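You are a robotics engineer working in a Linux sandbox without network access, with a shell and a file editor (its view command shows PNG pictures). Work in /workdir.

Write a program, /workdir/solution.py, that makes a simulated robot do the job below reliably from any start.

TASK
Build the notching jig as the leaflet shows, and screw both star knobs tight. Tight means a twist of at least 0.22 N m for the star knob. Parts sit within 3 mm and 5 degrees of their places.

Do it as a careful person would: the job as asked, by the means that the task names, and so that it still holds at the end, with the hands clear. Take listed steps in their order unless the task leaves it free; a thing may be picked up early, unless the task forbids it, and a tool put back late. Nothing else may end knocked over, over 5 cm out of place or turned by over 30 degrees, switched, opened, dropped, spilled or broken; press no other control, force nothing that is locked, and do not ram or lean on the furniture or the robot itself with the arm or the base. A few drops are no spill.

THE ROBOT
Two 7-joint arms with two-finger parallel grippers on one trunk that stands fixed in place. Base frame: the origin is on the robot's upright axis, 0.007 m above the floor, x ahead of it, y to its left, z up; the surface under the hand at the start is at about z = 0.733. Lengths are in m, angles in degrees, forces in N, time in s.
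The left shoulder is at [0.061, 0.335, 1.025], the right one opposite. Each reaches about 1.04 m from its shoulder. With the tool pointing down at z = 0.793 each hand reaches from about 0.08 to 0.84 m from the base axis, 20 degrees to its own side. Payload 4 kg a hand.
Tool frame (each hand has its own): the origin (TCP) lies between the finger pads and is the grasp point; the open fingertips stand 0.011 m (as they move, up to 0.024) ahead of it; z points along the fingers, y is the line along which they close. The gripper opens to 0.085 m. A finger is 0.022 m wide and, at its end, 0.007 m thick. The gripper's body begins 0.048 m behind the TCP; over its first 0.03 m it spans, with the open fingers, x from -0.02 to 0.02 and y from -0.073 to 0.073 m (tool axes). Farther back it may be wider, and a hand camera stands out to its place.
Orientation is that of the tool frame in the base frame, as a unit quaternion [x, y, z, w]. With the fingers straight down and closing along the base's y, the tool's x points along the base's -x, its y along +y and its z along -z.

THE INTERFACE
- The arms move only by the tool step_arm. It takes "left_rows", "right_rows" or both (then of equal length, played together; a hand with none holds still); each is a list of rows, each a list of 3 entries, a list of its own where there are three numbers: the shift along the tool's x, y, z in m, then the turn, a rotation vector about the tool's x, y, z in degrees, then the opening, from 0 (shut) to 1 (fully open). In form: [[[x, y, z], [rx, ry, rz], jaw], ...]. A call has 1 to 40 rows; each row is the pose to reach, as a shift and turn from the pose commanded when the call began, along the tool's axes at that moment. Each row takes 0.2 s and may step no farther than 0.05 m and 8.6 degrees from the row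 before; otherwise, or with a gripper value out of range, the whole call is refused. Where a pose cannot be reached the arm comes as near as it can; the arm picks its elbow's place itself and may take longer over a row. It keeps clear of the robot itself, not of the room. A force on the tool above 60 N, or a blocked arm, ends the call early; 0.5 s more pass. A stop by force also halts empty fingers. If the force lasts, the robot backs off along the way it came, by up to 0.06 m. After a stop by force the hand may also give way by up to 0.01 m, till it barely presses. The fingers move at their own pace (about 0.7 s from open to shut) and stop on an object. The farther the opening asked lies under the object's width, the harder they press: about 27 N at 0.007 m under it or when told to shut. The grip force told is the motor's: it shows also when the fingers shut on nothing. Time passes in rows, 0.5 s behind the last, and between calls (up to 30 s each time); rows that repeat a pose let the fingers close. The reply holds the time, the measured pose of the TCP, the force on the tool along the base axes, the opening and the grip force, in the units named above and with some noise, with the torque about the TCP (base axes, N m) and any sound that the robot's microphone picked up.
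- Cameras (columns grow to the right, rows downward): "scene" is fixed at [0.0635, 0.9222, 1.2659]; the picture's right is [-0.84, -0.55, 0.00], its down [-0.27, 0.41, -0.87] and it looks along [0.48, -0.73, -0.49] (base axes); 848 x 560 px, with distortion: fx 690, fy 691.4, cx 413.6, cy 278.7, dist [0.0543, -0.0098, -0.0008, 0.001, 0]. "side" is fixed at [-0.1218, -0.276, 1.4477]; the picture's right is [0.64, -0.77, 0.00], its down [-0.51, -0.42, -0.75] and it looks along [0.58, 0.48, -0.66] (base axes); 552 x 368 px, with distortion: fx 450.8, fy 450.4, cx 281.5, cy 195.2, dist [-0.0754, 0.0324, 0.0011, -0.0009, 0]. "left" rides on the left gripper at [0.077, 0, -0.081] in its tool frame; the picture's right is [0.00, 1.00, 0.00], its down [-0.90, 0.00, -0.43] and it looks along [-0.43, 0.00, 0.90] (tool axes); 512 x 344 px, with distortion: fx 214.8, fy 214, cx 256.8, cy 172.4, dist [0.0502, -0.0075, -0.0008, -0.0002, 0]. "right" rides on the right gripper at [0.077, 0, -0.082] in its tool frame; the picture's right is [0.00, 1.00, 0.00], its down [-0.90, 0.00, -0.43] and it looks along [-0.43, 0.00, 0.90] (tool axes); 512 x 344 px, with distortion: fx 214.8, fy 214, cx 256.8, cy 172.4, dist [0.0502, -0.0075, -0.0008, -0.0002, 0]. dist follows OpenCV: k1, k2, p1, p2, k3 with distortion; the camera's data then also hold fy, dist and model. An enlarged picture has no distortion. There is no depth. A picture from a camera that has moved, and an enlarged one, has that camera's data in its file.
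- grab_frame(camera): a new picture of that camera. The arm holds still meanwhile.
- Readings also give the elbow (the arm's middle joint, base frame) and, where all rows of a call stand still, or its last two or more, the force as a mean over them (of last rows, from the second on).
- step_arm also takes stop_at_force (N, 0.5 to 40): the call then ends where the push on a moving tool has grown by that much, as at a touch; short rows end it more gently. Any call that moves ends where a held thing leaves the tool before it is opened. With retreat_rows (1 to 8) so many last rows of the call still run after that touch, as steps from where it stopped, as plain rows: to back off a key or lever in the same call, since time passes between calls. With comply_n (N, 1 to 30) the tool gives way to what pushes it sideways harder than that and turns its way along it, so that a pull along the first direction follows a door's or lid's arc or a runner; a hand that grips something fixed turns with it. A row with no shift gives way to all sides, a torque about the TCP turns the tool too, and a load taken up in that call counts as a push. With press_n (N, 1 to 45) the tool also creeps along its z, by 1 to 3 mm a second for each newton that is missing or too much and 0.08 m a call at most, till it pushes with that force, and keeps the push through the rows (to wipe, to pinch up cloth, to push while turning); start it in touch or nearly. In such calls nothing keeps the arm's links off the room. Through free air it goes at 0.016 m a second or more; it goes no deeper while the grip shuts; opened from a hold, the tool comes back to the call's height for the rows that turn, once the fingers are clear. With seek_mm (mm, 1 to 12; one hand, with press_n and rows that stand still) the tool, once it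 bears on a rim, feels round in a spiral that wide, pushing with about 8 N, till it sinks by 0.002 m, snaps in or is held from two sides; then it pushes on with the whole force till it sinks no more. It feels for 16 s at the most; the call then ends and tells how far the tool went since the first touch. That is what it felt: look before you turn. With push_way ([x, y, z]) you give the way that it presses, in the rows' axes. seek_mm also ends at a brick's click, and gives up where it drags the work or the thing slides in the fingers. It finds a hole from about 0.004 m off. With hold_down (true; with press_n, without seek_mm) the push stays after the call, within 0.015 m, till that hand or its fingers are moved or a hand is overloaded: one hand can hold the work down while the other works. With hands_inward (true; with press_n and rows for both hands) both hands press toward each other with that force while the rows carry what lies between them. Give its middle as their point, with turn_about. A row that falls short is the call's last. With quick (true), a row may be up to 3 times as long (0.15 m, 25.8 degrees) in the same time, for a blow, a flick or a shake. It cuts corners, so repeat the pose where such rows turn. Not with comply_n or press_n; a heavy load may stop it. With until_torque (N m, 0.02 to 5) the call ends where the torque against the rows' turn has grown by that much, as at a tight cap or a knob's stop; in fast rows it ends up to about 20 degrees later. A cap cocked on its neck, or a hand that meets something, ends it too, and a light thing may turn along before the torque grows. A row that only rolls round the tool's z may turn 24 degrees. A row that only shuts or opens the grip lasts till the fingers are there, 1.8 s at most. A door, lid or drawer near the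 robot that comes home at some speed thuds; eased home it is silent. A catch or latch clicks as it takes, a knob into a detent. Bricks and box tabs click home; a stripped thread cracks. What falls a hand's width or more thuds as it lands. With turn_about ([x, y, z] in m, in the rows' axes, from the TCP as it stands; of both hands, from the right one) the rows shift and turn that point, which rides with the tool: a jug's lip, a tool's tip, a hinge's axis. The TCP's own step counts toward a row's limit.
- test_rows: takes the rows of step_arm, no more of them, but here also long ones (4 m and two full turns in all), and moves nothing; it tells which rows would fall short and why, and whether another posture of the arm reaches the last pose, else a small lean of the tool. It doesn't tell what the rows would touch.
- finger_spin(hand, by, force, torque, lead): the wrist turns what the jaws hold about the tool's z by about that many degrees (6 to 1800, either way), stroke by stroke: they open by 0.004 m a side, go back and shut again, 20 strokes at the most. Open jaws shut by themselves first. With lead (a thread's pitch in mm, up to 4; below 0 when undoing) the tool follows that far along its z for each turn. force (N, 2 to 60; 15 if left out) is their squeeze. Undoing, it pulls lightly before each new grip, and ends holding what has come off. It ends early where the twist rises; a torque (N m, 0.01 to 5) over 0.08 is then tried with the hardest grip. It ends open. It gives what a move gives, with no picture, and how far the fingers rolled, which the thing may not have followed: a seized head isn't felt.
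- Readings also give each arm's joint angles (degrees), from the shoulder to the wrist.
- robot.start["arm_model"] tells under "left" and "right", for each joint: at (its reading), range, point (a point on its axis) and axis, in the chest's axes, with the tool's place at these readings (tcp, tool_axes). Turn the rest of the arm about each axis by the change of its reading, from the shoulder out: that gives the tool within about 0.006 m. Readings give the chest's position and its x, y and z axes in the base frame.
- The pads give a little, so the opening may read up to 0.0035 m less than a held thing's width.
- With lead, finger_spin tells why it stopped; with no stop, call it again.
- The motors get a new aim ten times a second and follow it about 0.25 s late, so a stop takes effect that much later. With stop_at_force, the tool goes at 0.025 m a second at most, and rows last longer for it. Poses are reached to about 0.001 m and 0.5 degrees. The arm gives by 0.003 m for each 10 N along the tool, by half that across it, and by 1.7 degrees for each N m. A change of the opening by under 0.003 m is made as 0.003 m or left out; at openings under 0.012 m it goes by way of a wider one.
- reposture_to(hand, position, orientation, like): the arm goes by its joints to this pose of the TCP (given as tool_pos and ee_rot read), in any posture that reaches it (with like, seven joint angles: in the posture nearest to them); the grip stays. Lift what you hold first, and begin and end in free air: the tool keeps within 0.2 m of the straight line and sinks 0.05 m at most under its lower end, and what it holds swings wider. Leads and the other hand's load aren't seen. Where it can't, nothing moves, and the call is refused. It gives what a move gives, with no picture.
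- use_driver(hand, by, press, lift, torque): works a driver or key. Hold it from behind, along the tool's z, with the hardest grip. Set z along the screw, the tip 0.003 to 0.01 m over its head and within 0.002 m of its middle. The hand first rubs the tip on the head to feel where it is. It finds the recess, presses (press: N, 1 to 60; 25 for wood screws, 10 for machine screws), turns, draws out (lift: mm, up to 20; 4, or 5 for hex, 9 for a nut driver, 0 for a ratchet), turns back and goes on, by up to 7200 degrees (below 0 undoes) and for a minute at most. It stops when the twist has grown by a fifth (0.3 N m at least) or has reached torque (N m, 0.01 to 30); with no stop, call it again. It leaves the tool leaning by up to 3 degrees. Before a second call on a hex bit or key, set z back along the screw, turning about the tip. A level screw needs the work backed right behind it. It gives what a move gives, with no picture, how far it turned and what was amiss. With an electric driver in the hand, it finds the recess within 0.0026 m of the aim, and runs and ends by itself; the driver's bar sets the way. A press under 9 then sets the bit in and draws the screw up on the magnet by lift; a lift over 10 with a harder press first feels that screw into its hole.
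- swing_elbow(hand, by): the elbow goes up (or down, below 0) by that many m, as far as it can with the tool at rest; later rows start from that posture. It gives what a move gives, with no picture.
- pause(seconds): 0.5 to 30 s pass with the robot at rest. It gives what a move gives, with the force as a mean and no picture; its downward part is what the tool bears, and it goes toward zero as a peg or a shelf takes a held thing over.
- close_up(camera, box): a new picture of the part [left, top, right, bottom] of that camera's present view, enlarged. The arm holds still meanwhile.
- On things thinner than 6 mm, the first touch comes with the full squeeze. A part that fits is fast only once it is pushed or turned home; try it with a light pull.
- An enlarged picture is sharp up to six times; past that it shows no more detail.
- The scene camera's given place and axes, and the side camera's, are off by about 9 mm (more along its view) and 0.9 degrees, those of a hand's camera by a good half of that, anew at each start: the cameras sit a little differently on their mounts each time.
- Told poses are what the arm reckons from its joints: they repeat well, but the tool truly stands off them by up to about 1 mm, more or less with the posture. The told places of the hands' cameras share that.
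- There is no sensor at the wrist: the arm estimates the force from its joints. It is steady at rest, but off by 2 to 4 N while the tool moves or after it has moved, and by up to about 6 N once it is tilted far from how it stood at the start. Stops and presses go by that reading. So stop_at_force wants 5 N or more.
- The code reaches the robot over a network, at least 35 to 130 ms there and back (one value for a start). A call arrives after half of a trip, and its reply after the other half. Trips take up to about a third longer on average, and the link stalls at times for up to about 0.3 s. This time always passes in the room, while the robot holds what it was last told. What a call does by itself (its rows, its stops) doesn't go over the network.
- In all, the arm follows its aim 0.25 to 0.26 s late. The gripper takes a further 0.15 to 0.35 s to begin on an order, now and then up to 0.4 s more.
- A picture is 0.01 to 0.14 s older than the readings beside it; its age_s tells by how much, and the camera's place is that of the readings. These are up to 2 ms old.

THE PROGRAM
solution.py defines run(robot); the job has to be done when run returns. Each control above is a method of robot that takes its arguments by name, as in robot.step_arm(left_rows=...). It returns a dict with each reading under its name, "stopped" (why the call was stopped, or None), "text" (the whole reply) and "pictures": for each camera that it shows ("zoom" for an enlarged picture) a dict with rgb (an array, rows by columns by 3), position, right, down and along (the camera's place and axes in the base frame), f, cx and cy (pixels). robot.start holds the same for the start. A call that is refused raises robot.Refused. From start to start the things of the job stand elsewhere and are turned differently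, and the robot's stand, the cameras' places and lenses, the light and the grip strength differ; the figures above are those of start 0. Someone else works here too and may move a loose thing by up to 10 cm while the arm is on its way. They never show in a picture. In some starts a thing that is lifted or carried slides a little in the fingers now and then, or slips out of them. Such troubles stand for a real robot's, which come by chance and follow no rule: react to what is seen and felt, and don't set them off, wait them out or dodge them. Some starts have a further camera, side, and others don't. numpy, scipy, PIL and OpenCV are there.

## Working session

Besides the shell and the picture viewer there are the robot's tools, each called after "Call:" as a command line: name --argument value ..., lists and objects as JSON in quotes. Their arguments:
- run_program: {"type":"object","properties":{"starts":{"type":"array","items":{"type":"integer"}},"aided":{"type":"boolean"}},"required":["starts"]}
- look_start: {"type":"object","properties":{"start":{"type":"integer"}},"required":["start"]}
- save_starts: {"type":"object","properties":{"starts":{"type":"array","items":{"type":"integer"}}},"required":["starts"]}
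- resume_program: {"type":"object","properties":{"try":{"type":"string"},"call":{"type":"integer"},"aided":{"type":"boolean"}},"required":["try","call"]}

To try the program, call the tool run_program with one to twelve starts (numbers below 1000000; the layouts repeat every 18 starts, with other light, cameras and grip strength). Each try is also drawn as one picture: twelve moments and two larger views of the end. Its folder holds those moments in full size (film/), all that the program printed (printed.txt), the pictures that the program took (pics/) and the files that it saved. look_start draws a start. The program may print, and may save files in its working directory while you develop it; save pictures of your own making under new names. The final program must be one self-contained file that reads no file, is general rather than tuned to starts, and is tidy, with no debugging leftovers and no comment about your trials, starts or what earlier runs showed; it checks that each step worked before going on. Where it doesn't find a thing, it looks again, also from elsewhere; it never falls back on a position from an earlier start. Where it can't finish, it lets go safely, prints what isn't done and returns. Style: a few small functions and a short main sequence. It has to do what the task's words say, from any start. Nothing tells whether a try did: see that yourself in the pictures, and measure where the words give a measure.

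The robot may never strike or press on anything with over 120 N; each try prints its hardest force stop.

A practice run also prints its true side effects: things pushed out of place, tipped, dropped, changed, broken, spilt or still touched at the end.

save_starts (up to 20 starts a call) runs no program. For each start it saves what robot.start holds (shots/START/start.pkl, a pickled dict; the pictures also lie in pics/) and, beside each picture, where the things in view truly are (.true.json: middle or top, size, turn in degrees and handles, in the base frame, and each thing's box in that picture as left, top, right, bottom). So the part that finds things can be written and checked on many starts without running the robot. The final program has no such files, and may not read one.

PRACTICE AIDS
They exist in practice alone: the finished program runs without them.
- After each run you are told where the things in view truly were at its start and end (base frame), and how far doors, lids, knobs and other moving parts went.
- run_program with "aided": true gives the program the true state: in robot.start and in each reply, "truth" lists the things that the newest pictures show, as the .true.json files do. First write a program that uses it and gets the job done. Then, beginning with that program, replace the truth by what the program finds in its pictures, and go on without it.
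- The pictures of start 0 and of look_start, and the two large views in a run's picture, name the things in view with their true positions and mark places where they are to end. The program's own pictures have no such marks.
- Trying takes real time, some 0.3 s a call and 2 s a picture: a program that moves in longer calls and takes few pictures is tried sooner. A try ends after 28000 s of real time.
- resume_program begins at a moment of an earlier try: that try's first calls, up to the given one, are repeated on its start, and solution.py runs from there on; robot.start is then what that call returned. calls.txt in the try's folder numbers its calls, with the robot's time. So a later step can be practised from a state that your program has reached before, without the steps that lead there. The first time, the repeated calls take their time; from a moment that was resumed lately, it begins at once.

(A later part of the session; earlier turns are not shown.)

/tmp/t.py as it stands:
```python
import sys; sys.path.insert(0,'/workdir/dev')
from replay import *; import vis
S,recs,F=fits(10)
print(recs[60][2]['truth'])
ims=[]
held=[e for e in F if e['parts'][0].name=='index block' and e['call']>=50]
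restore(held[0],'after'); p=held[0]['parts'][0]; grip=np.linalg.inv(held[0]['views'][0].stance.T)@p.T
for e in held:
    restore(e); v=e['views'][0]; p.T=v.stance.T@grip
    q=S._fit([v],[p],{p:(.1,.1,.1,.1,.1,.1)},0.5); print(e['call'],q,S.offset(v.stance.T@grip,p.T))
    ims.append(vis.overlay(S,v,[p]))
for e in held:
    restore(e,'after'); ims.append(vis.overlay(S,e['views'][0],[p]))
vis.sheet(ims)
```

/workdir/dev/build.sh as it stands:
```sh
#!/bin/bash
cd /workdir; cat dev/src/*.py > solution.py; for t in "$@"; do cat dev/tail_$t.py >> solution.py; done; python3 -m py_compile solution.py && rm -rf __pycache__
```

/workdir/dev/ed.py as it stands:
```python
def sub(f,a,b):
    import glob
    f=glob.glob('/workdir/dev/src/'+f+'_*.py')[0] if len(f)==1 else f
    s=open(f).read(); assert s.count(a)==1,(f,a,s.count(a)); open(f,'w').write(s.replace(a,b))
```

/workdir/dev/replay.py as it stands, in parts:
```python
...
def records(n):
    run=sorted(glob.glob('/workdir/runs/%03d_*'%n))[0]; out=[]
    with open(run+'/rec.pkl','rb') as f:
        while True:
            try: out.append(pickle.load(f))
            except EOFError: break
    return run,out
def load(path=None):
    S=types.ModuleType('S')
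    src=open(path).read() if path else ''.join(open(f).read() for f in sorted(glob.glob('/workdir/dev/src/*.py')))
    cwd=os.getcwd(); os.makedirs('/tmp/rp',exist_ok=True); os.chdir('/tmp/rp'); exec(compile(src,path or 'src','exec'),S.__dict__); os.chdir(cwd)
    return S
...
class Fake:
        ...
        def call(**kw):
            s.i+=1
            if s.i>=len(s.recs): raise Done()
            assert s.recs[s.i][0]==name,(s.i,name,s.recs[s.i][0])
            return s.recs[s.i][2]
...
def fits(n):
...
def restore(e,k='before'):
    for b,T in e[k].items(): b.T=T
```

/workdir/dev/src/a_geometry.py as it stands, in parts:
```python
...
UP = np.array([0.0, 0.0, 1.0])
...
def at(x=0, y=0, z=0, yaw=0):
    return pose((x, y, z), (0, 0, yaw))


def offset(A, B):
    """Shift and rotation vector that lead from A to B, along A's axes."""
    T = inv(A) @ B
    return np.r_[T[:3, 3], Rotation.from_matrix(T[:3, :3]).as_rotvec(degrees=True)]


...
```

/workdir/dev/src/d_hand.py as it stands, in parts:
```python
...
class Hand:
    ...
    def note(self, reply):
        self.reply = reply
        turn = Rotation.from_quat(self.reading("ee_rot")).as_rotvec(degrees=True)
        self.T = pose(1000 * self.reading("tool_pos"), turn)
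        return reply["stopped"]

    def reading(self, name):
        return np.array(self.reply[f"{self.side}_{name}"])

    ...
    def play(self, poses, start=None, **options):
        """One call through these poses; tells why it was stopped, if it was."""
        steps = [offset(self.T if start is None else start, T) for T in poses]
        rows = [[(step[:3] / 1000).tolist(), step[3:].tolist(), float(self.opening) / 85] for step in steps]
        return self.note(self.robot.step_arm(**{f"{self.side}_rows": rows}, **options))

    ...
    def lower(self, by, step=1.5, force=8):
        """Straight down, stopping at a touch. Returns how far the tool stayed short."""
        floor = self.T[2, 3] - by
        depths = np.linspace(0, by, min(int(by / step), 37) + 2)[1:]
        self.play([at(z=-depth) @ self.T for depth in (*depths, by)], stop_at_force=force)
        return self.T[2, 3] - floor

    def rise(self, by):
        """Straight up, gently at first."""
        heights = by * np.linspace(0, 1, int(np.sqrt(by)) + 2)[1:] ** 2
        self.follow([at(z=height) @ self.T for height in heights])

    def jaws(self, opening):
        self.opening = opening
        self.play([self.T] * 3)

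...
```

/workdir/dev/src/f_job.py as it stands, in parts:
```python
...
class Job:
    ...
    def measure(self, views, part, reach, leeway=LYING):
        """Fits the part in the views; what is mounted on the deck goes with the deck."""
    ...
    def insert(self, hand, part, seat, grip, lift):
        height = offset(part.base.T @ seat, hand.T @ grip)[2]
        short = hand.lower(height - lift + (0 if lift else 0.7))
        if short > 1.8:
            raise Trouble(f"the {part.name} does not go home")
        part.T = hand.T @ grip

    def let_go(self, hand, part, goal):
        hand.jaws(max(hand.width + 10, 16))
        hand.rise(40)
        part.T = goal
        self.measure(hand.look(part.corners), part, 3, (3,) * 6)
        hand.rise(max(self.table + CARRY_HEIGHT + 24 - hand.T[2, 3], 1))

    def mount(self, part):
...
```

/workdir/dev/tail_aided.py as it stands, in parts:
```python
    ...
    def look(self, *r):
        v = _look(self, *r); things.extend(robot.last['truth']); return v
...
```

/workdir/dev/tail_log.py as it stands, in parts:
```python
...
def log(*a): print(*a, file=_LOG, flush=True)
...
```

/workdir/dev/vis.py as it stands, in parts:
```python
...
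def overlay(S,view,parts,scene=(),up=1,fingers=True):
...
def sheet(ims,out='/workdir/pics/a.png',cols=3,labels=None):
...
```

Call:
resume_program --try "011_start0" --call 69 --aided true

```text
start 0: the program ran to its end; ended at 183 s after 37 calls; force stops 0; side effects: index key is still touched; picture: runs/012_start0/film.png
truly, at the start (base frame, m): jig deck middle [0.354, 0.213, 0.77], turned 75.0 degrees; low bridge middle [0.515, 0.539, 0.752], turned -180.0 degrees; dark index block middle [0.508, 0.151, 0.742], turned -172.0 degrees; notched fence middle [0.496, 0.426, 0.764], turned 6.0 degrees; stop block middle [0.562, 0.303, 0.757], turned -140.0 degrees; washer middle [0.553, -0.045, 0.759], turned -109.0 degrees; washer middle [0.535, -0.096, 0.759], turned -109.0 degrees; star knob middle [0.372, -0.166, 0.746], turned -116.0 degrees; star knob middle [0.555, 0.103, 0.746], turned -34.0 degrees; dark wedge middle [0.394, 0.671, 0.777], turned -96.0 degrees; dark wedge middle [0.4, 0.731, 0.777], turned -96.0 degrees; wedge holder middle [0.397, 0.701, 0.748], turned -96.0 degrees; washer holder middle [0.536, -0.094, 0.748], turned -109.0 degrees; leaflet middle [0.778, 0.223, 0.866], turned -92.0 degrees
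truly, at the end (base frame, m): jig deck middle [0.352, 0.213, 0.77], turned 75.0 degrees; low bridge middle [0.515, 0.539, 0.752], turned -180.0 degrees; dark index block middle [0.319, 0.276, 0.756], turned 75.0 degrees; notched fence middle [0.496, 0.426, 0.764], turned 6.0 degrees; stop block middle [0.562, 0.303, 0.757], turned -140.0 degrees; washer middle [0.553, -0.045, 0.759], turned -109.0 degrees; washer middle [0.535, -0.096, 0.759], turned -109.0 degrees; star knob middle [0.372, -0.166, 0.746], turned -116.0 degrees; star knob middle [0.555, 0.103, 0.746], turned -34.0 degrees; dark wedge middle [0.394, 0.671, 0.777], turned -96.0 degrees; dark wedge middle [0.4, 0.731, 0.777], turned -96.0 degrees; wedge holder middle [0.397, 0.701, 0.748], turned -96.0 degrees; washer holder middle [0.536, -0.094, 0.748], turned -109.0 degrees
off [ 0.39 -0.31  6.19  0.21 -0.14  0.05] 0.9386816065776036
time: 129.7
left_tool_pos: [0.3299, 0.5001, 1.06]
left_ee_rot: [0.966, 0.257, 0.002, -0.001]
left_force: [2.3, 1.9, 0.4]
left_mean force: [2.53, 1.11, -0.01]
left_torque: [-0.3, 0.34, -0.02]
left_gripper_width: 0.0853
left_grip_force: 0.0
left_joint angles: [-21.6, 1.4, 11.2, 102.6, -0.3, 75.8, 3.1]
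left_elbow: [0.069, 0.339, 1.445]
right_tool_pos: [0.3221, 0.274, 0.7784]
right_ee_rot: [0.991, -0.132, -0.001, 0.001]
right_force: [-2.0, 3.7, 0.3]
right_mean force: [-1.63, 2.57, 6.12]
right_torque: [-0.54, -0.35, -0.28]
right_gripper_width: 0.006
right_grip_force: 25.8
right_joint angles: [63.0, 63.0, -9.1, 51.9, 8.8, 65.7, -86.0]
right_elbow: [0.2349, 0.0011, 1.217]
right joints allow a turn about the tool's z of: [110.0, -280.0]
the right tool went since the first touch: [0.0002, -0.0022, -0.006]
chest position: [0.0001, 0.0001, 1.0247]
chest axes: [[1.0, 0.0, 0.0], [0.0, 1.0, 0.0], [0.0
off [-0.24  0.68  0.19  0.22 -0.32  1.17] 0.6675321847490571
0 [ 0.88  0.21  8.61  0.29 -0.1   0.15]
 low [0.59 0.24 5.21 0.28 0.01 0.15] [0.  2.8 2.7]
 seek [ 0.49  0.63 -0.79 -0.05 -0.14  1.07] 4.599999999999994 stopped in row 3 (right hand): it sank and bears again, or is held from two sides; the commanded pose is now the measured one
off [ 0.44  0.48 -0.07 -0.01 -0.37  1.  ] 0.5399550954457704
1 [-0.06  0.57  8.29  0.08 -0.13  0.01]
 low [-0.33  0.86  4.59 -0.05 -0.03  0.01] [-0.3  1.   2.6]
 seek [-0.63 -1.16 -0.81 -0.09  0.31  0.82] 5.300000000000011 stopped in row 3 (right hand): it sank and bears again, or is held from two sides; the commanded pose is now the measured one
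off [-0.33  0.61 -0.04 -0.11  0.06  1.06] 0.4511407913649215
2 [-0.58 -0.62  8.78  0.33 -0.09  0.15]
 low [-1.04 -1.49  5.08  0.16  0.35  0.04] [-2.3  1.1  7.8]
 seek [ 1.9   1.66 -1.03 -0.66 -0.44  1.78] 7.0 stopped in row 3 (right hand): it sank and bears again, or is held from two sides; the commanded pose is now the measured one
off [ 0.5   0.64 -0.31 -0.66 -0.73  1.48] 0.0942748937189667
3 [-0.18  0.06  9.25 -0.01  0.32  0.06]
 low [0.06 0.   5.15 0.02 0.1  0.06] [-0.2 -0.6  0. ]
 seek [-0.78  0.53 -0.94  0.19 -0.34  1.21] 4.800000000000011 stopped in row 3 (right hand): it sank and bears again, or is held from two sides; the commanded pose is now the measured one
off [-0.19  0.68 -0.52  0.11 -0.72  1.14] 0.21100284953222492
```

```bash
cd /workdir && python3 - <<'EOF'
import sys; sys.path.insert(0,'dev')
from ed import sub
sub('f','''        self.measure(views, part, 2, (2, 2, 0.01, 0.01, 0.01, 5))
''','''        part.T = part.T @ at(yaw=offset(part.T, views[0].stance.T @ inv(tool))[5])
        self.measure(views, part, 2, (2, 2, 0.01, 0.01, 0.01, 0.01 if part is self.index else 5))
''')
sub('f','''        short = hand.lower(height - lift + (0 if lift else 0.7))
        if short > 1.8:
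''','''        floor = hand.T[2, 3] - height + lift
        hand.lower(height - lift + (0 if lift else 0.7))
        if hand.T[2, 3] > floor + 1.2:
            hand.play([hand.T] * 3, press_n=6, seek_mm=2, push_way=(-UP @ hand.T[:3, :3]).tolist())
        if hand.T[2, 3] > floor + 1.2:
''')
sub('f','''    def let_go(self, hand, part, goal):
        hand.jaws(max(hand.width + 10, 16))
        hand.rise(40)
        part.T = goal
        self.measure(hand.look(part.corners), part, 3, (3,) * 6)
''','''    def let_go(self, hand, part, seat):
        hand.jaws(max(hand.width + 10, 16))
        hand.rise(40)
        views = hand.look(None, part.corners)
        self.measure(views, self.deck, 4)
        part.T = part.base.T @ seat
        self.measure(views, part, 3, (3,) * 6)
''')
sub('f','self.let_go(hand, part, part.base.T @ seat)','self.let_go(hand, part, seat)')
EOF
dev/build.sh log aided
```

```text
(no output)
```

Call:
run_program --starts '[0]' --aided true

```text
start 0: the program ran to its end; ended at 366 s after 207 calls; force stops 0; side effects: index bridge is still touched; picture: runs/013_start0/film.png
truly, at the start (base frame, m): jig deck middle [0.354, 0.213, 0.77], turned 75.0 degrees; low bridge middle [0.515, 0.539, 0.752], turned -180.0 degrees; dark index block middle [0.508, 0.151, 0.742], turned -172.0 degrees; notched fence middle [0.496, 0.426, 0.764], turned 6.0 degrees; stop block middle [0.562, 0.303, 0.757], turned -140.0 degrees; washer middle [0.553, -0.045, 0.759], turned -109.0 degrees; washer middle [0.535, -0.096, 0.759], turned -109.0 degrees; star knob middle [0.372, -0.166, 0.746], turned -116.0 degrees; star knob middle [0.555, 0.103, 0.746], turned -34.0 degrees; dark wedge middle [0.394, 0.671, 0.777], turned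 -96.0 degrees; dark wedge middle [0.4, 0.731, 0.777], turned -96.0 degrees; wedge holder middle [0.397, 0.701, 0.748], turned -96.0 degrees; washer holder middle [0.536, -0.094, 0.748], turned -109.0 degrees; leaflet middle [0.778, 0.223, 0.866], turned -92.0 degrees
truly, at the end (base frame, m): jig deck middle [0.354, 0.212, 0.77], turned 75.0 degrees; low bridge middle [0.421, 0.194, 0.861], turned 75.0 degrees; dark index block middle [0.32, 0.275, 0.756], turned 75.0 degrees; notched fence middle [0.298, 0.226, 0.784], turned 75.0 degrees; stop block middle [0.281, 0.161, 0.781], turned 165.0 degrees; washer middle [0.266, 0.106, 0.797], turned -68.0 degrees; washer middle [0.33, 0.347, 0.797], turned 64.0 degrees; star knob middle [0.372, -0.166, 0.746], turned -116.0 degrees; star knob middle [0.555, 0.103, 0.746], turned -34.0 degrees; washer holder middle [0.536, -0.094, 0.748], turned -109.0 degrees; leaflet middle [0.778, 0.223, 0.866], turned -92.0 degrees
TROUBLE the deck is not where it was expected 207
```

```bash
cd /workdir && cat > dev/lg.sh <<'EOF'
#!/bin/bash
# condensed log: lg.sh RUN
f=$(ls -d /workdir/runs/$(printf %03d $1)_*)/log.txt
grep -v '^   #.* step [lr] [0-9]*r \[[^]]*\] \[[^]]*\]  -> ' $f | sed -E "s/ q \[[^]]*\]//; s/stopped in row ([0-9]+) \((left|right) hand\): /STOP\1 /; s/the force on the tool changed.*/force/; s/ +/ /g; s/\[ /[/g; s/ \]/]/g; s/ 0\.[0-9]s / /; s/'//g" | cut -c1-${2:-170}
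EOF
chmod +x dev/lg.sh; dev/lg.sh 13 | sed -n '/^PLAN/,$p'
```

```text
PLAN [index block] call 38
 plan 3.77 right [-0. 0. -31.92 0. 0. 0.] 6
PICK [right, index block] call 38
 #41 t=86.3 repo l -> [329.8 499.9 1059.9] F [1.9, 2.0, -1.4] Tz -0.17 w 85.3 0.1 
 fit [index block] 1 r4 q=0.95 [0.11 -0.14 0.05 0.01 -0. -0.35] @ [507.87 150.87 733.05] -82.35
 fit [index block] 1 r2 q=0.81 [-0.07 0.2 0.09 -0. -0.01 -0.03] @ [508.06 150.98 733.14] -82.38
 #49 t=100.9 step r 9r [-0.03 0.03 21.44] [0. -0. 0.] {stop_at_force: 8} -> [508.2 151.1 764.2] F [-2.2, 3.1, 2.3] Tz -0.18 w 24.4 0.1 
 fit [index block] 1 r2 q=0.94 [0.31 -0.01 0. -0. 0. 0.] @ [508.09 150.67 733.14] -82.48
PRESENT [right, index block] call 52
 agreement [index block] 0.89
 fit [index block] 1 r4 q=0.86 [-0.19 0.08 0.25 -0.08 0.16 0.41] @ [320.41 274.88 841.39] 165.5
 fit [index block] 1 r4 q=0.89 [-0.19 0.02 3.23 -0.08 0.15 0.22] @ [320.41 274.95 841.37] 165.32
 fit [index block] 1 r4 q=0.89 [-0.18 0. 6.19 -0.08 0.13 0.18] @ [320.39 274.97 841.33] 165.27
 fit [deck] 2 r4 q=0.96 [-0.05 -0.05 -0.05 -0.02 -0.03 -0.13] @ [354. 212.75 732.95] 74.86
 agreement [index block] 0.83
 fit [index block] 1 r4 q=0.94 [-0.59 0.14 0.66 0.34 0.48 0.02] @ [321.23 274.86 758.65] 165.15
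 fit [index block] 1 r4 q=0.91 [-0.53 0.39 3.57 0.3 0.41 0.75] @ [321.1 274.64 758.56] 165.88
 fit [index block] 1 r4 q=0.91 [-0.53 0.39 6.55 0.32 0.39 0.75] @ [321.07 274.65 758.54] 165.88
 fit [deck] 2 r2 q=0.97 [-0.55 -0.23 0.02 0.01 0. -0.06] @ [354.07 212.16 732.97] 74.8
INSERT [right, index block] call 62
 #63 t=116.7 step r 8r [0.14 -0.02 10.09] [-0. -0. -0.] {stop_at_force: 8} -> [322. 275.7 783.6] F [-1.6, 0.2, 0.8] Tz -0.27 w 6.0 25.3 STOP8 force
 #64 t=133.9 step r 3r [-0. 0. 0.] [-0. 0. -0.] {press_n: 6, seek_mm: 2, push_way: [0.01387280693860332, -0.0018758386778733836, 0.9999020084272753]} -> [321.9 275.5 778.
LET_GO [right, index block] call 64
 fit [deck] 2 r4 q=0.98 [0.68 -0.47 -0. -0.01 -0.01 0.35] @ [354.71 212.7 732.97] 75.14
 fit [index block] 2 r3 q=0.69 [-4.19 0.03 6.31 -0.35 4.13 0.1] @ [325.74 274.14 753.41] 165.23
PLAN [fence] call 69
 plan 2.66 left [-0. -0. -52.86 -0. -0. -180.] 20
PICK [left, fence] call 69
 #72 t=150.6 repo r -> [330.3 -499.7 1060.5] F [-1.7, 4.3, 2.1] Tz -0.36 w 15.9 0.0 
 fit [fence] 1 r4 q=0.90 [0.33 -0.12 0.01 0. 0. 0.39] @ [496.34 425.91 733.01] 6.39
 fit [fence] 1 r2 q=0.92 [-0.15 -0.05 -0. 0. 0. 0.] @ [496.2 425.84 733.01] 6.4
 #78 t=160.5 step l 17r [0. 0. 46.03] [-0. 0. 0.] {stop_at_force: 8} -> [495.9 426.3 785.2] F [1.9, 0.4, 1.1] Tz -0.05 w 32.4 0.1 
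 fit [fence] 1 r2 q=0.74 [-0.65 0.7 -0. -0. 0. 0.05] @ [495.48 426.47 733.01] 6.38
PRESENT [left, fence] call 81
 agreement [fence] 0.5
 fit [fence] 1 r4 q=0.46 [5.88 0.49 4.26 -0.39 -5.95 0.54] @ [299.74 232.75 845.95] 75.7
 fit [fence] 1 r4 q=0.63 [5.47 0.5 6.67 -0.35 -6.27 0.54] @ [299.61 232.34 845.36] 75.69
 fit [fence] 1 r4 q=0.33 [6.62 0.63 6.99 -0.26 -8.41 0.48] @ [299.75 233.46 842.68] 75.61
 fit [deck] 2 r4 q=0.83 [0.26 0.2 -0.11 0.03 0. 0.22] @ [354.58 213. 732.85] 75.36
 agreement [fence] 0.51
 fit [fence] 1 r4 q=0.56 [-0.25 -0.08 -0.69 -0.14 0.16 -0.13] @ [298.82 227.67 809.83] 75.38
 fit [fence] 1 r4 q=0.50 [-0.6 -0.08 2.05 -0.13 0.1 -0.13] @ [298.74 227.33 809.57] 75.38
 fit [fence] 1 r4 q=0.39 [1.82 -0.09 3.01 -0.08 -0.56 -0.17] @ [299.35 229.67 807.54] 75.34
 fit [deck] 2 r2 q=0.88 [-0.17 -0.04 -0.11 0.03 0.01 0.] @ [354.57 212.83 732.75] 75.37
INSERT [left, fence] call 96
 #97 t=187.9 step l 39r [0.27 0.21 57.72] [0. 0. -0.] {stop_at_force: 8} -> [298.8 227.2 805.6] F [1.3, 0.7, 0.0] Tz -0.17 w 20.0 27.0 
LET_GO [left, fence] call 97
 fit [deck] 2 r4 q=0.94 [0.2 0.3 -0.04 0.01 0. -0.08] @ [354.33 213.1 732.7] 75.29
 fit [fence] 2 r3 q=0.84 [-0.54 0.04 -1.08 0.35 0.56 -0.17] @ [298.13 227.29 751.84] 75.12
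PLAN [washer] call 102
 plan 0.55 right [-0. 0. -21.18 0. 0. 0.] 24
PICK [right, washer] call 102
 #104 t=202.7 repo l -> [329.7 500.3 1059.6] F [1.7, 0.6, -1.4] Tz -0.14 w 30.4 0.1 
 fit [washer] 1 r4 q=0.93 [0.77 -0.32 0.05 -0. -0.01 -2.1] @ [552.18 -45.13 757.05] -151.1
 fit [washer] 1 r2 q=0.88 [-0.17 0.04 0.11 -0.01 -0.03 6.38] @ [552.34 -45.08 757.16] -144.72
 #112 t=214.6 step r 7r [0.13 0.08 17.86] [0. -0. -0.] {stop_at_force: 8} -> [552.2 -45. 777.9] F [-2.0, 0.8, 1.1] Tz 0.0 w 36.0 0.1 
 fit [washer] 1 r2 q=0.97 [-0.19 -0.45 0. -0. -0. -1.41] @ [552.24 -44.6 757.16] -145.98
PRESENT [right, washer] call 115
 agreement [washer] 0.96
 fit [washer] 1 r4 q=0.96 [-0.25 -0. 0.38 -0.03 -0.05 -0.02] @ [266.59 108.05 840.15] -105.15
 fit [washer] 1 r4 q=0.96 [-0.27 0.01 3.36 -0.02 -0.06 -0.02] @ [266.59 108.04 840.13] -105.15
 fit [washer] 1 r4 q=0.96 [-0.26 0.03 6.32 -0.02 -0.08 -0.01] @ [266.58 108. 840.09] -105.15
 fit [deck] 2 r4 q=0.96 [-0.07 -0.44 -0.02 -0.01 -0.01 -0.1] @ [354.74 212.92 732.69] 75.18
 agreement [washer] 0.98
 fit [washer] 1 r4 q=0.98 [-0.31 -0.01 0.45 -0.05 0.03 -0.01] @ [267.19 106.94 812.33] -104.68
 fit [washer] 1 r4 q=0.98 [-0.32 0.01 3.43 -0.05 0.01 -0.02] @ [267.19 106.93 812.31] -104.68
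 fit [washer] 1 r4 q=0.65 [0.4 0.03 4.68 -0.13 -9.53 -0.02] @ [266.99 106.2 810.56] -104.65
 fit [deck] 2 r2 q=0.97 [-0.08 -0.09 0.05 -0.02 0.02 -0.01] @ [354.8 212.82 732.73] 75.17
INSERT [right, washer] call 126
 #127 t=230.9 step r 10r [0.14 0.14 12.52] [0. -0. -0.] {stop_at_force: 8} -> [267. 106.3 819.2] F [-0.8, 1.4, 0.8] Tz -0.27 w 23.6 27.2 
LET_GO [right, washer] call 127
 fit [deck] 2 r4 q=0.90 [-0.1 -0.28 -0.06 -0.02 -0.02 0.04] @ [355.05 212.64 732.67] 75.21
 fit [washer] 2 r3 q=0.94 [-0.11 -0.57 0.89 0.1 -0.01 0.05] @ [266.71 106.77 795.67] -104.74
PLAN [washer] call 132
 plan 2.1 left [0.96 0. -21.32 0. -10. 0.] 24
PICK [left, washer] call 132
 fit [washer] 1 r4 q=0.93 [-0.31 0.9 0.03 0. -0.01 1.26] @ [534.05 -96. 757.03] 72.26
 fit [washer] 1 r2 q=0.95 [-0.03 -0.22 0.02 0.01 -0. -0.2] @ [534.25 -96.09 757.06] 72.06
 #141 t=256.6 step l 8r [3.23 -0.04 18.04] [-0. 0. 0.] {stop_at_force: 8} -> [534. -96.6 778.5] F [2.1, 0.8, 0.4] Tz 0.09 w 36.4 0.2 
 fit [washer] 1 r2 q=0.95 [0.32 0.2 -0. 0. 0. -0.14] @ [534.16 -95.73 757.06] 71.74
PRESENT [left, washer] call 144
 agreement [washer] 0.94
 fit [washer] 1 r4 q=0.94 [-0. 0.01 -0.01 0.15 0.13 -0.] @ [330.09 348.52 841.31] -104.98
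 fit [washer] 1 r4 q=0.94 [-0.46 0. 2.86 0.17 0.05 0.] @ [330.07 348.45 841.23] -104.97
 fit [washer] 1 r4 q=0.94 [-0.75 0.01 5.59 0.22 -0.12 0.02] @ [330.02 348.21 841.] -104.96
 fit [deck] 2 r4 q=0.95 [-0.08 0.48 -0.02 0.01 0.03 0.05] @ [354.56 212.69 732.64] 75.26
 agreement [washer] 0.93
 fit [washer] 1 r4 q=0.93 [-0.05 0.02 0.03 0.22 0.13 -0.] @ [330.02 348.02 810.93] -104.52
 fit [washer] 1 r4 q=0.93 [-0.51 0.02 2.91 0.22 0.07 0.] @ [330.01 347.94 810.86] -104.51
 fit [washer] 1 r4 q=0.94 [-0.48 0.04 5.35 0.24 -0.2 0.04] @ [329.89 347.39 810.34] -104.48
 fit [deck] 2 r2 q=0.96 [0.19 0.02 -0.03 0.01 0.03 0.03] @ [354.59 212.88 732.62] 75.29
INSERT [left, washer] call 159
 #160 t=280.4 step l 9r [1.92 0.05 10.79] [-0. 0. 0.] {stop_at_force: 8} -> [329.6 348.3 827.7] F [1.8, -0.1, 0.2] Tz -0.16 w 24.0 26.6 STOP7 force
 #161 t=299.0 step l 3r [0. 0. 0.] [-0. 0. 0.] {press_n: 6, seek_mm: 2, push_way: [0.17528226975888275, 0.004280299620973843, 0.9845089156240937]} -> [330.6 347.5 812.2] 
LET_GO [left, washer] call 161
 fit [deck] 2 r4 q=0.94 [-1.43 0.63 -0.08 -0.03 0.01 -0.06] @ [353.61 211.65 732.54] 75.22
 fit [washer] 2 r3 q=0.89 [0.34 0.39 0.25 0.15 -0.07 -0.12] @ [329.88 346.88 794.86] -104.9
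PLAN [stop block] call 166
 plan 1.01 left [-0. -1.74 -47.89 -7.85 -7.85 -89.75] 41
PICK [left, stop block] call 166
 fit [stop block] 1 r4 q=0.90 [-0.9 0.31 -0.04 -0.03 0.02 -0.03] @ [561.11 302.65 732.96] 39.97
 fit [stop block] 1 r2 q=0.92 [0.16 -0.19 -0.08 0.01 0.01 0.12] @ [561.36 302.62 732.88] 40.09
 #172 t=316.7 step l 13r [6.07 0. 35.32] [0. 0. 0.] {stop_at_force: 8} -> [562.4 301.4 781.] F [1.3, -1.4, -0.8] Tz -0.06 w 53.2 0.0 
 fit [stop block] 1 r2 q=0.94 [-0.15 0.22 0. 0. 0. 0.16] @ [561.1 302.69 732.88] 40.08
PRESENT [left, stop block] call 175
 agreement [stop block] 0.91
 fit [stop block] 1 r4 q=0.92 [-0.05 0.01 0.06 0.05 0.01 0.13] @ [280.05 160.78 841.06] -14.78
 fit [stop block] 1 r4 q=0.92 [-0.05 -0.49 3.01 0.05 0. 0.12] @ [280.05 160.8 841.05] -14.79
 fit [stop block] 1 r4 q=0.91 [-0.04 -1.09 6.02 0.04 0.06 0.08] @ [280.04 160.73 841.11] -14.83
 fit [deck] 2 r4 q=0.93 [-0.14 0.71 0.05 -0.01 0. -0.01] @ [352.89 211.7 732.59] 75.21
 fit [fence] 2 r4 q=0.75 [0.1 -0.08 0. 0. -0.01 0.06] @ [296.79 226.06 751.66] 75.11
 agreement [stop block] 0.9
 fit [stop block] 1 r4 q=0.91 [-0.08 -0.06 0.1 0.03 0.07 0.15] @ [279.6 160.24 798.17] -14.71
 fit [stop block] 1 r4 q=0.91 [-0.08 -0.55 3.03 0.03 0.07 0.12] @ [279.62 160.27 798.15] -14.73
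 fit [stop block] 1 r4 q=0.91 [-0.08 -1.09 6. 0.03 0.08 0.13] @ [279.61 160.25 798.16] -14.72
 fit [deck] 2 r2 q=0.72 [0.1 -0.25 0.04 -0.01 0. 0.01] @ [353.16 211.73 732.63] 75.22
 fit [fence] 2 r2 q=0.76 [-0.19 -0.29 -0.04 -0.01 -0.01 -0.09] @ [297.28 225.83 751.65] 75.03
INSERT [left, stop block] call 186
 #187 t=337.7 step l 30r [7.07 -0.57 42.01] [-0. 0. 0.] {stop_at_force: 8} -> [280.6 159.2 804.8] F [2.9, -0.3, 1.8] Tz -0.02 w 40.4 27.2 
LET_GO [left, stop block] call 187
 fit [deck] 2 r4 q=0.68 [0.03 0.13 -0. -0. 0. -0.01] @ [353.04 211.79 732.63] 75.21
 fit [stop block] 2 r3 q=0.94 [0.48 1.05 0.55 1.65 -0.32 0.03] @ [280.37 161.14 756.87] -14.95
PLAN [bridge] call 192
 plan 0.81 left [-0. 0. -30.92 0. 0. 0.] 18
PICK [left, bridge] call 192
 fit [bridge] 1 r4 q=0.91 [0.19 0.37 0.01 -0. -0. 0.19] @ [514.81 538.63 733.01] -179.81
 fit [bridge] 1 r2 q=0.88 [-0.1 0.1 -0. -0. -0. 0.03] @ [514.9 538.53 733.01] -179.78
 #199 t=356.0 step l 16r [-0. 0.09 43.27] [0. 0. 0.] {stop_at_force: 8} -> [514.4 538.4 763.4] F [2.1, -0.4, 0.5] Tz 0.0 w 30.0 0.0 
 fit [bridge] 1 r2 q=0.88 [0.04 -0.4 -0. 0. 0. -0.01] @ [514.86 538.94 733.01] -179.79
PRESENT [left, bridge] call 202
 agreement [bridge] 0.84
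 fit [bridge] 1 r4 q=0.85 [-0.01 -0.03 -0.37 -0.17 -0.54 0.08] @ [421.38 193.7 841.42] 75.36
 fit [bridge] 1 r4 q=0.85 [0.01 -0.03 2.6 -0.18 -0.54 0.08] @ [421.39 193.74 841.39] 75.35
 fit [bridge] 1 r4 q=0.83 [-0.03 -0.02 5.56 -0.18 -0.61 0.09] @ [421.38 193.71 841.35] 75.36
 fit [deck] 2 r4 q=0.31 [0.09 -0.13 -0. -0. 0. 0.04] @ [353.19 211.84 732.63] 75.25
```

```bash
cd /workdir && cat > dev/show.py <<'EOF'
"""show.py RUN call[:part[:k]] ...: overlays after the (k-th) fit at these calls"""
import sys; sys.path.insert(0,'/workdir/dev')
from replay import *; import vis
S,recs,F=fits(int(sys.argv[1])); ims=[]; lab=[]
if len(sys.argv)==2:
    print([(e['call'],e['parts'][0].name[:5],round(float(e['q']),2)) for e in F]); sys.exit()
for a in sys.argv[2:]:
    a=a.split(':'); es=[e for e in F if e['call']>=int(a[0]) and (len(a)<2 or e['parts'][0].name.startswith(a[1]))]
    e=es[int(a[2]) if len(a)>2 else 0]; restore(e,'after')
    for v in e['views']:
        ims.append(vis.overlay(S,v,e['parts'],e['scene'],fingers=False)); lab.append(f"{e['call']} {e['parts'][0].name} {e['q']:.2f}")
vis.sheet(ims,labels=lab)
EOF
python3 dev/show.py 13 80:fence 83:fence:1 83:fence:3 65:index 206:deck 98:fence
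python3 - <<'EOF'
import sys; sys.path.insert(0,'/workdir/dev')
from replay import *
run,recs=records(13)
for i in range(78,102):
    r=recs[i][2]; t=[t for t in r.get('truth',[]) if 'fence' in t['name']]
    print(i,recs[i][0],r.get('left_tool_pos'),[(x['centre'],x['tilt'],x['foot_top_z']) for x in t])
EOF
```

```text
TROUBLE the deck is not where it was expected 207
78 step_arm [0.4959, 0.4263, 0.7852] [([0.496, 0.426, 0.764], 0, [0.733, 0.795])]
79 step_arm [0.496, 0.4263, 0.7854] [([0.496, 0.426, 0.764], 1, [0.733, 0.795])]
80 close_up None [([0.496, 0.426, 0.764], 1, [0.733, 0.795])]
81 step_arm [0.4965, 0.4257, 0.8933] [([0.497, 0.426, 0.872], 1, [0.841, 0.903])]
82 step_arm [0.2994, 0.2272, 0.8945] [([0.299, 0.228, 0.873], 1, [0.841, 0.906])]
83 close_up None [([0.299, 0.228, 0.873], 1, [0.841, 0.906])]
84 close_up None [([0.299, 0.228, 0.873], 1, [0.841, 0.906])]
85 close_up None [([0.299, 0.228, 0.873], 1, [0.841, 0.906])]
86 step_arm [0.2991, 0.2278, 0.863] [([0.299, 0.228, 0.842], 1, [0.81, 0.874])]
87 close_up None [([0.299, 0.229, 0.842], 1, [0.81, 0.874])]
88 close_up None [([0.299, 0.228, 0.842], 1, [0.81, 0.874])]
89 close_up None [([0.299, 0.228, 0.842], 1, [0.81, 0.874])]
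90 step_arm [0.2993, 0.2269, 0.8633] [([0.299, 0.228, 0.842], 0, [0.811, 0.873])]
91 step_arm [0.2989, 0.2279, 0.8639] [([0.299, 0.228, 0.843], 1, [0.811, 0.875])]
92 step_arm [0.2994, 0.2273, 0.863] [([0.299, 0.228, 0.842], 0, [0.811, 0.873])]
93 step_arm [0.2983, 0.2275, 0.863] [([0.298, 0.228, 0.842], 1, [0.81, 0.874])]
94 step_arm [0.2988, 0.2268, 0.8636] [([0.299, 0.227, 0.842], 0, [0.811, 0.874])]
95 step_arm [0.2998, 0.2282, 0.8636] [([0.3, 0.229, 0.843], 1, [0.811, 0.875])]
96 step_arm [0.2986, 0.2273, 0.8631] [([0.298, 0.228, 0.842], 1, [0.81, 0.874])]
97 step_arm [0.2988, 0.2272, 0.8056] [([0.299, 0.228, 0.784], 0, [0.753, 0.816])]
98 step_arm [0.2988, 0.2271, 0.8057] [([0.299, 0.227, 0.784], 0, [0.753, 0.815])]
99 step_arm [0.2988, 0.2272, 0.8454] [([0.299, 0.227, 0.784], 0, [0.753, 0.815])]
100 close_up None [([0.299, 0.227, 0.784], 0, [0.753, 0.815])]
101 close_up None [([0.299, 0.227, 0.784], 0, [0.753, 0.815])]
```

View /workdir/pics/a.png

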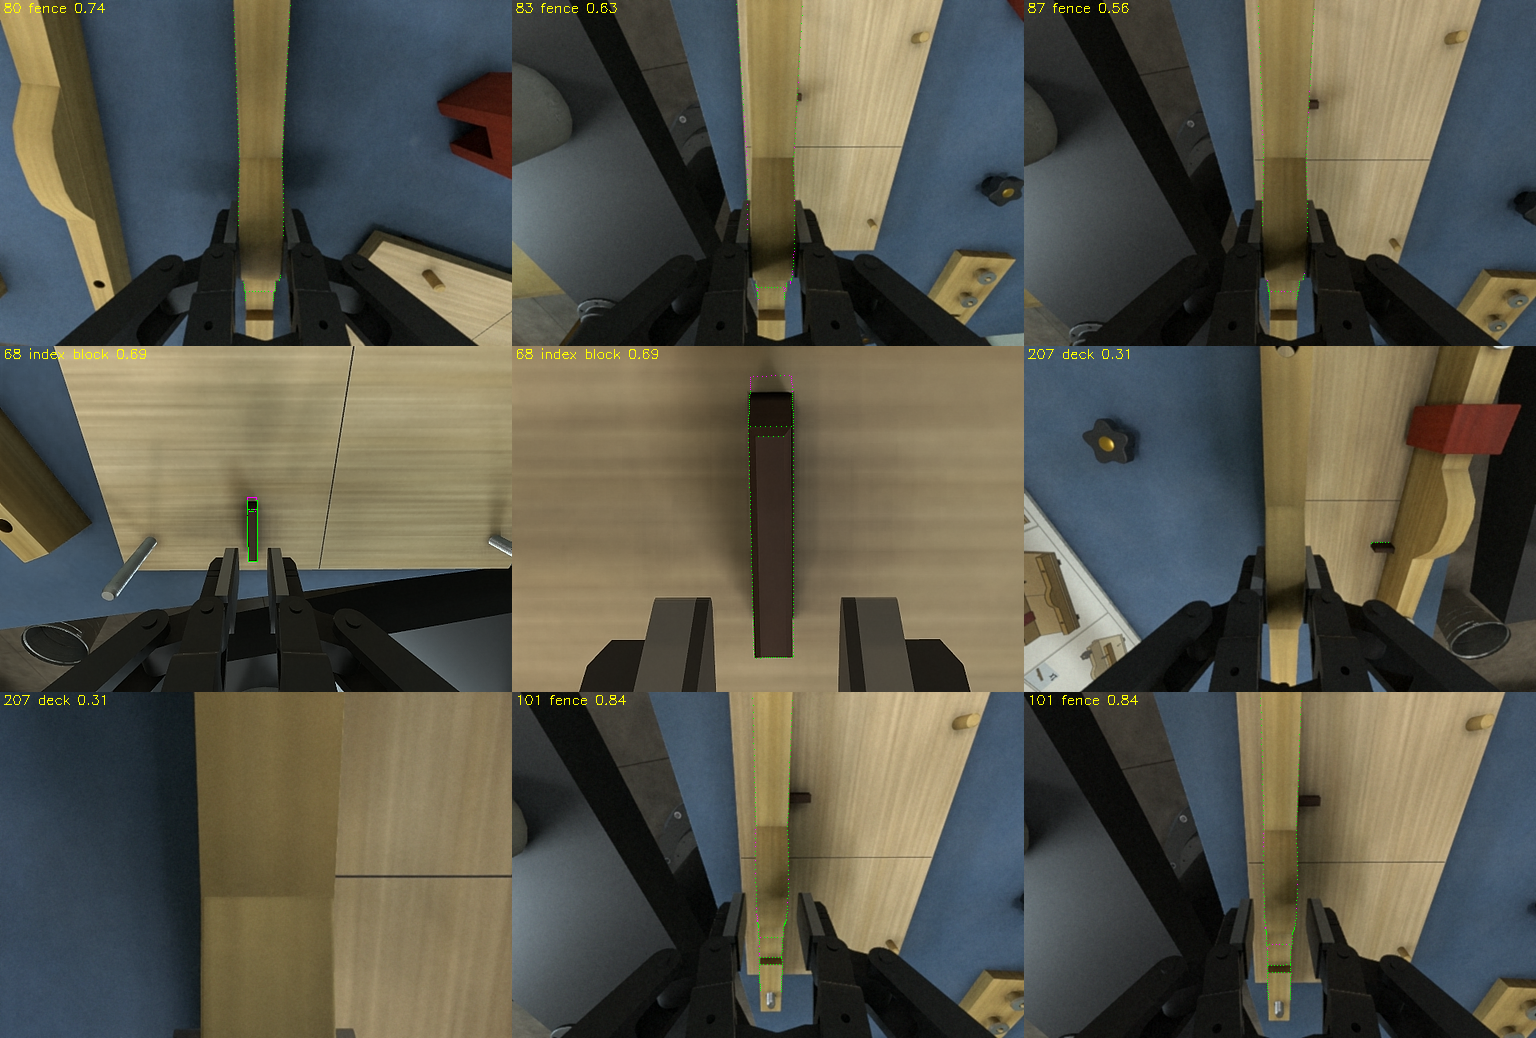

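```bash
cd /workdir && python3 - <<'EOF'
import sys; sys.path.insert(0,'/workdir/dev')
from replay import *
run,recs=records(13)
for i in (63,64,160,161,162):
    r=recs[i][2]
    print(i,r['time'],[l for l in r['text'].split('\n') if not l.startswith(('left_','right_','chest','time'))][:4],[(x['name'],x['centre'],x['tilt']) for x in r['truth'] if x['name'] in('washer','dark index block')])
import pickle
for n in range(18):
    s=pickle.load(open(f'shots/{n}/start.pkl','rb')); p=s['pictures']
    print(n,[(k,np.round(p[k]['position'],2).tolist(),p[k]['f'],p[k]['rgb'].shape[1]) for k in ('scene','side') if k in p], p['left']['f'], p['left']['rgb'].shape)
EOF
sed -n '/#15[2-9] /p;/#16[0-3] /p' runs/013_start0/log.txt | cut -c1-170
```

```text
63 116.7 ["right joints allow a turn about the tool's z of: [110.0, -280.0]", "stopped in row 8 (right hand): the force on the tool changed by as much as was asked; the commanded pose now lies on the row's line, as far along as the tool got"] [('dark index block', [0.321, 0.276, 0.761], 0), ('washer', [0.553, -0.045, 0.759], 0), ('washer', [0.535, -0.096, 0.759], 0)]
64 133.9 ["right joints allow a turn about the tool's z of: [110.0, -280.0]", 'the right tool went since the first touch: [-0.0003, 0.0, -0.0053]'] [('dark index block', [0.321, 0.276, 0.756], 0), ('washer', [0.553, -0.045, 0.759], 0), ('washer', [0.535, -0.096, 0.759], 0)]
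160 280.4 ["left joints allow a turn about the tool's z of: [330.0, -200.0]", "stopped in row 7 (left hand): the force on the tool changed by as much as was asked; the commanded pose now lies on the row's line, as far along as the tool got"] [('dark index block', [0.321, 0.276, 0.756], 0), ('washer', [0.266, 0.107, 0.797], 0), ('washer', [0.329, 0.348, 0.808], 8)]
161 299.0 ["left joints allow a turn about the tool's z of: [320.0, -190.0]", 'the left tool went since the first touch: [0.0007, -0.0004, -0.0043]'] [('dark index block', [0.32, 0.275, 0.756], 0), ('washer', [0.266, 0.106, 0.797], 0), ('washer', [0.33, 0.347, 0.797], 0)]
162 301.0 ["left joints allow a turn about the tool's z of: [320.0, -190.0]"] [('dark index block', [0.32, 0.275, 0.756], 0), ('washer', [0.266, 0.106, 0.797], 0), ('washer', [0.33, 0.347, 0.797], 0)]
0 [('scene', [0.06, 0.92, 1.27], 690.0, 848), ('side', [-0.12, -0.28, 1.45], 450.8, 552)] 214.8 (344, 512, 3)
1 [('scene', [0.23, 0.87, 1.14], 755.4, 848), ('side', [-0.08, -0.36, 1.48], 434.3, 552)] 214.8 (344, 512, 3)
2 [('scene', [0.38, 1.05, 1.13], 744.6, 848), ('side', [-0.07, 1.06, 1.61], 478.1, 552)] 214.8 (344, 512, 3)
3 [('scene', [0.19, -0.61, 1.17], 715.2, 848), ('side', [0.71, -0.5, 1.48], 443.5, 552)] 214.8 (344, 512, 3)
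4 [('scene', [0.35, -0.91, 1.16], 755.4, 848), ('side', [0.42, 0.85, 1.4], 429.0, 552)] 214.8 (344, 512, 3)
5 [('scene', [0.11, 0.9, 1.19], 714.0, 848), ('side', [0.07, -0.42, 1.42], 469.7, 552)] 214.8 (344, 512, 3)
6 [('scene', [-0.06, 1.06, 1.16], 717.3, 848), ('side', [-0.03, -0.22, 1.59], 478.1, 552)] 214.8 (344, 512, 3)
7 [('scene', [0.08, -1.03, 1.13], 755.4, 848), ('side', [0.3, -0.51, 1.52], 430.6, 552)] 214.8 (344, 512, 3)
8 [('scene', [0.23, -0.75, 1.27], 747.3, 848), ('side', [0.78, -0.46, 1.57], 403.7, 552)] 214.8 (344, 512, 3)
9 [('scene', [0.11, 0.84, 1.13], 755.4, 848), ('side', [0.18, -0.72, 1.38], 441.4, 552)] 214.8 (344, 512, 3)
10 [('scene', [0.26, -0.53, 1.19], 749.2, 848), ('side', [-0.01, 1.19, 1.55], 478.1, 552)] 214.8 (344, 512, 3)
11 [('scene', [0.14, -0.6, 1.13], 755.4, 848), ('side', [0.77, -0.3, 1.47], 393.2, 552)] 214.8 (344, 512, 3)
12 [('scene', [0.04, 0.99, 1.2], 755.4, 848), ('side', [0.14, -0.35, 1.66], 383.8, 552)] 214.8 (344, 512, 3)
13 [('scene', [0.11, 0.85, 1.08], 755.4, 848), ('side', [0.77, -0.47, 1.56], 474.2, 552)] 214.8 (344, 512, 3)
14 [('scene', [0.22, -0.68, 1.24], 755.4, 848), ('side', [0.79, -0.23, 1.63], 413.4, 552)] 214.8 (344, 512, 3)
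15 [('scene', [0.08, 0.95, 1.18], 690.4, 848), ('side', [0.43, 1.12, 1.71], 478.1, 552)] 214.8 (344, 512, 3)
16 [('scene', [0.72, 0.98, 1.17], 694.8, 848), ('side', [-0.28, -0.21, 1.69], 478.1, 552)] 214.8 (344, 512, 3)
17 [('scene', [0.16, -0.58, 1.16], 750.8, 848), ('side', [0.03, 0.71, 1.55], 352.5, 552)] 214.8 (344, 512, 3)
   #154 t=272.5 step l 3r [0.52 0.11 0.23] [0.2 0.1 0.2]  -> [331.1 349.  831.4] F [2.0, 0.8, -0.3] Tz -0.18 w 24.0 26.7 q [-8, 21, 8, 132, -22, 34, -40]  
   #155 t=273.7 step l 3r [-0.2  -0.69 -0.86] [0.2 0.1 0.2]  -> [329.8 349.4 832.6] F [2.2, 0.3, -1.1] Tz -0.19 w 24.0 26.7 q [-8, 21, 8, 132, -21, 34, -41]  
   #156 t=274.9 step l 3r [-0.04  0.67  0.33] [-0.1 -0.2 -0.2]  -> [331.  348.9 832.5] F [0.8, 0.3, -1.6] Tz -0.13 w 24.0 26.9 q [-8, 21, 8, 132, -21, 34, -41]  
   #157 t=276.1 step l 3r [ 0.12 -0.62  0.2 ] [-0.3 -0.2 -0.2]  -> [330.5 349.7 832.4] F [-0.2, -0.3, -0.7] Tz -0.11 w 24.0 26.5 q [-8, 21, 8, 132, -22, 34, -40]  
   #158 t=277.3 step l 3r [-0.54  0.06  0.22] [0.2 0.2 0.1]  -> [330.4 349.6 832.3] F [-0.2, -0.3, -0.7] Tz -0.11 w 24.0 26.6 q [-8, 21, 8, 132, -22, 34, -40]  
   #159 t=278.5 step l 3r [-0.44  0.14  0.1 ] [0.2 0.2 0.1]  -> [330.3 348.9 832.4] F [1.4, 0.5, -0.9] Tz -0.19 w 24.0 26.6 q [-8, 21, 8, 132, -21, 34, -41]  
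   #160 t=280.4 step l 9r [ 1.92  0.05 10.79] [-0.  0.  0.] {'stop_at_force': 8} -> [329.6 348.3 827.7] F [1.8, -0.1, 0.2] Tz -0.16 w 24.0 26.6 q [-8, 22, 8, 133, -22, 33
   #161 t=299.0 step l 3r [0. 0. 0.] [-0.  0.  0.] {'press_n': 6, 'seek_mm': 2, 'push_way': [0.17528226975888275, 0.004280299620973843, 0.9845089156240937]} -> [330.6 347
   #162 t=301.0 step l 3r [ 0. -0.  0.] [-0. -0.  0.]  -> [330.3 347.4 812.3] F [0.2, 0.5, -1.8] Tz -0.06 w 33.2 0.0 q [-9, 25, 7, 133, -24, 30, -38]  
   #163 t=303.4 step l 9r [ -7.31  -0.3  -39.33] [ 0. -0. -0.]  -> [329.6 346.6 850. ] F [0.7, -0.6, -3.8] Tz -0.14 w 33.2 0.0 q [-6, 18, 10, 131, -20, 38, -44]  
```

View /workdir/runs/013_start0/film.png

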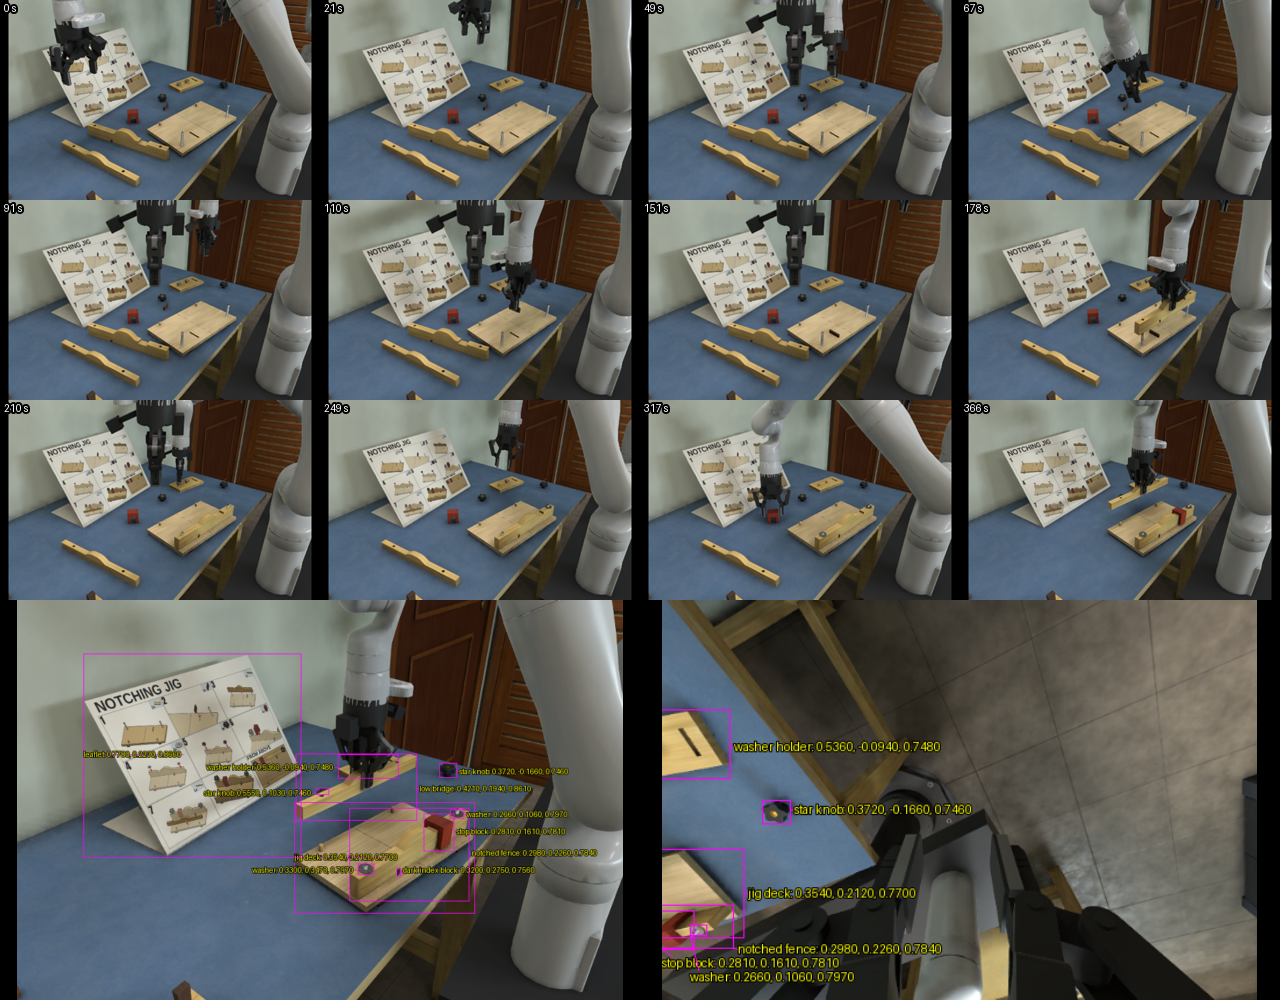

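```bash
cd /workdir && python3 dev/state.py 13 166; cat > dev/tail_x.py <<'EOF'
def run(robot):
    job = restore(robot); part = job.knobs[0]
    job.washers[1].mounted = True
    def tell(tag, hand):
        r = hand.reply; k = min((t for t in r['truth'] if t['name'] == 'star knob'), key=lambda t: norm(np.array(t['centre']) * 1000 - hand.T[:3, 3]))
        d = [t for t in r['truth'] if t['name'] == 'jig deck']
        print(tag, job.robot.n, r['time'], hand.T[:3, 3], 'w', round(hand.width, 1), 'F', hand.reading('force'), 'Tz', hand.reading('torque')[2], 'knob', k['centre'], k['yaw'], k['tilt'], k['foot_top_z'], d and (d[0]['centre'], d[0]['yaw']),
              [l for l in r['text'].split('\n') if not l.startswith(('left_', 'right_', 'chest', 'time', 'truth'))][:5])
    def screw(hand, part, seat, grip):
        tell('over', hand); print(offset(np.eye(4), grip))
        hand.lower(8); tell('touch', hand)
        job.robot.close_up(camera='scene', box=[570, 250, 711, 343])
        hand.note(job.robot.finger_spin(hand=hand.side, by=360, lead=1.25, force=15)); tell('spin', hand)
        job.robot.close_up(camera='scene', box=[570, 250, 711, 343])
        for k in range(3):
            hand.note(job.robot.finger_spin(hand=hand.side, by=1080, lead=1.25, force=15, torque=0.3)); tell('spin', hand)
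            job.robot.close_up(camera='scene', box=[570, 250, 711, 343])
        hand.look(None)
    job.screw = screw
    job.mount(part)
EOF
dev/build.sh log state x
```

```text
(no output)
```

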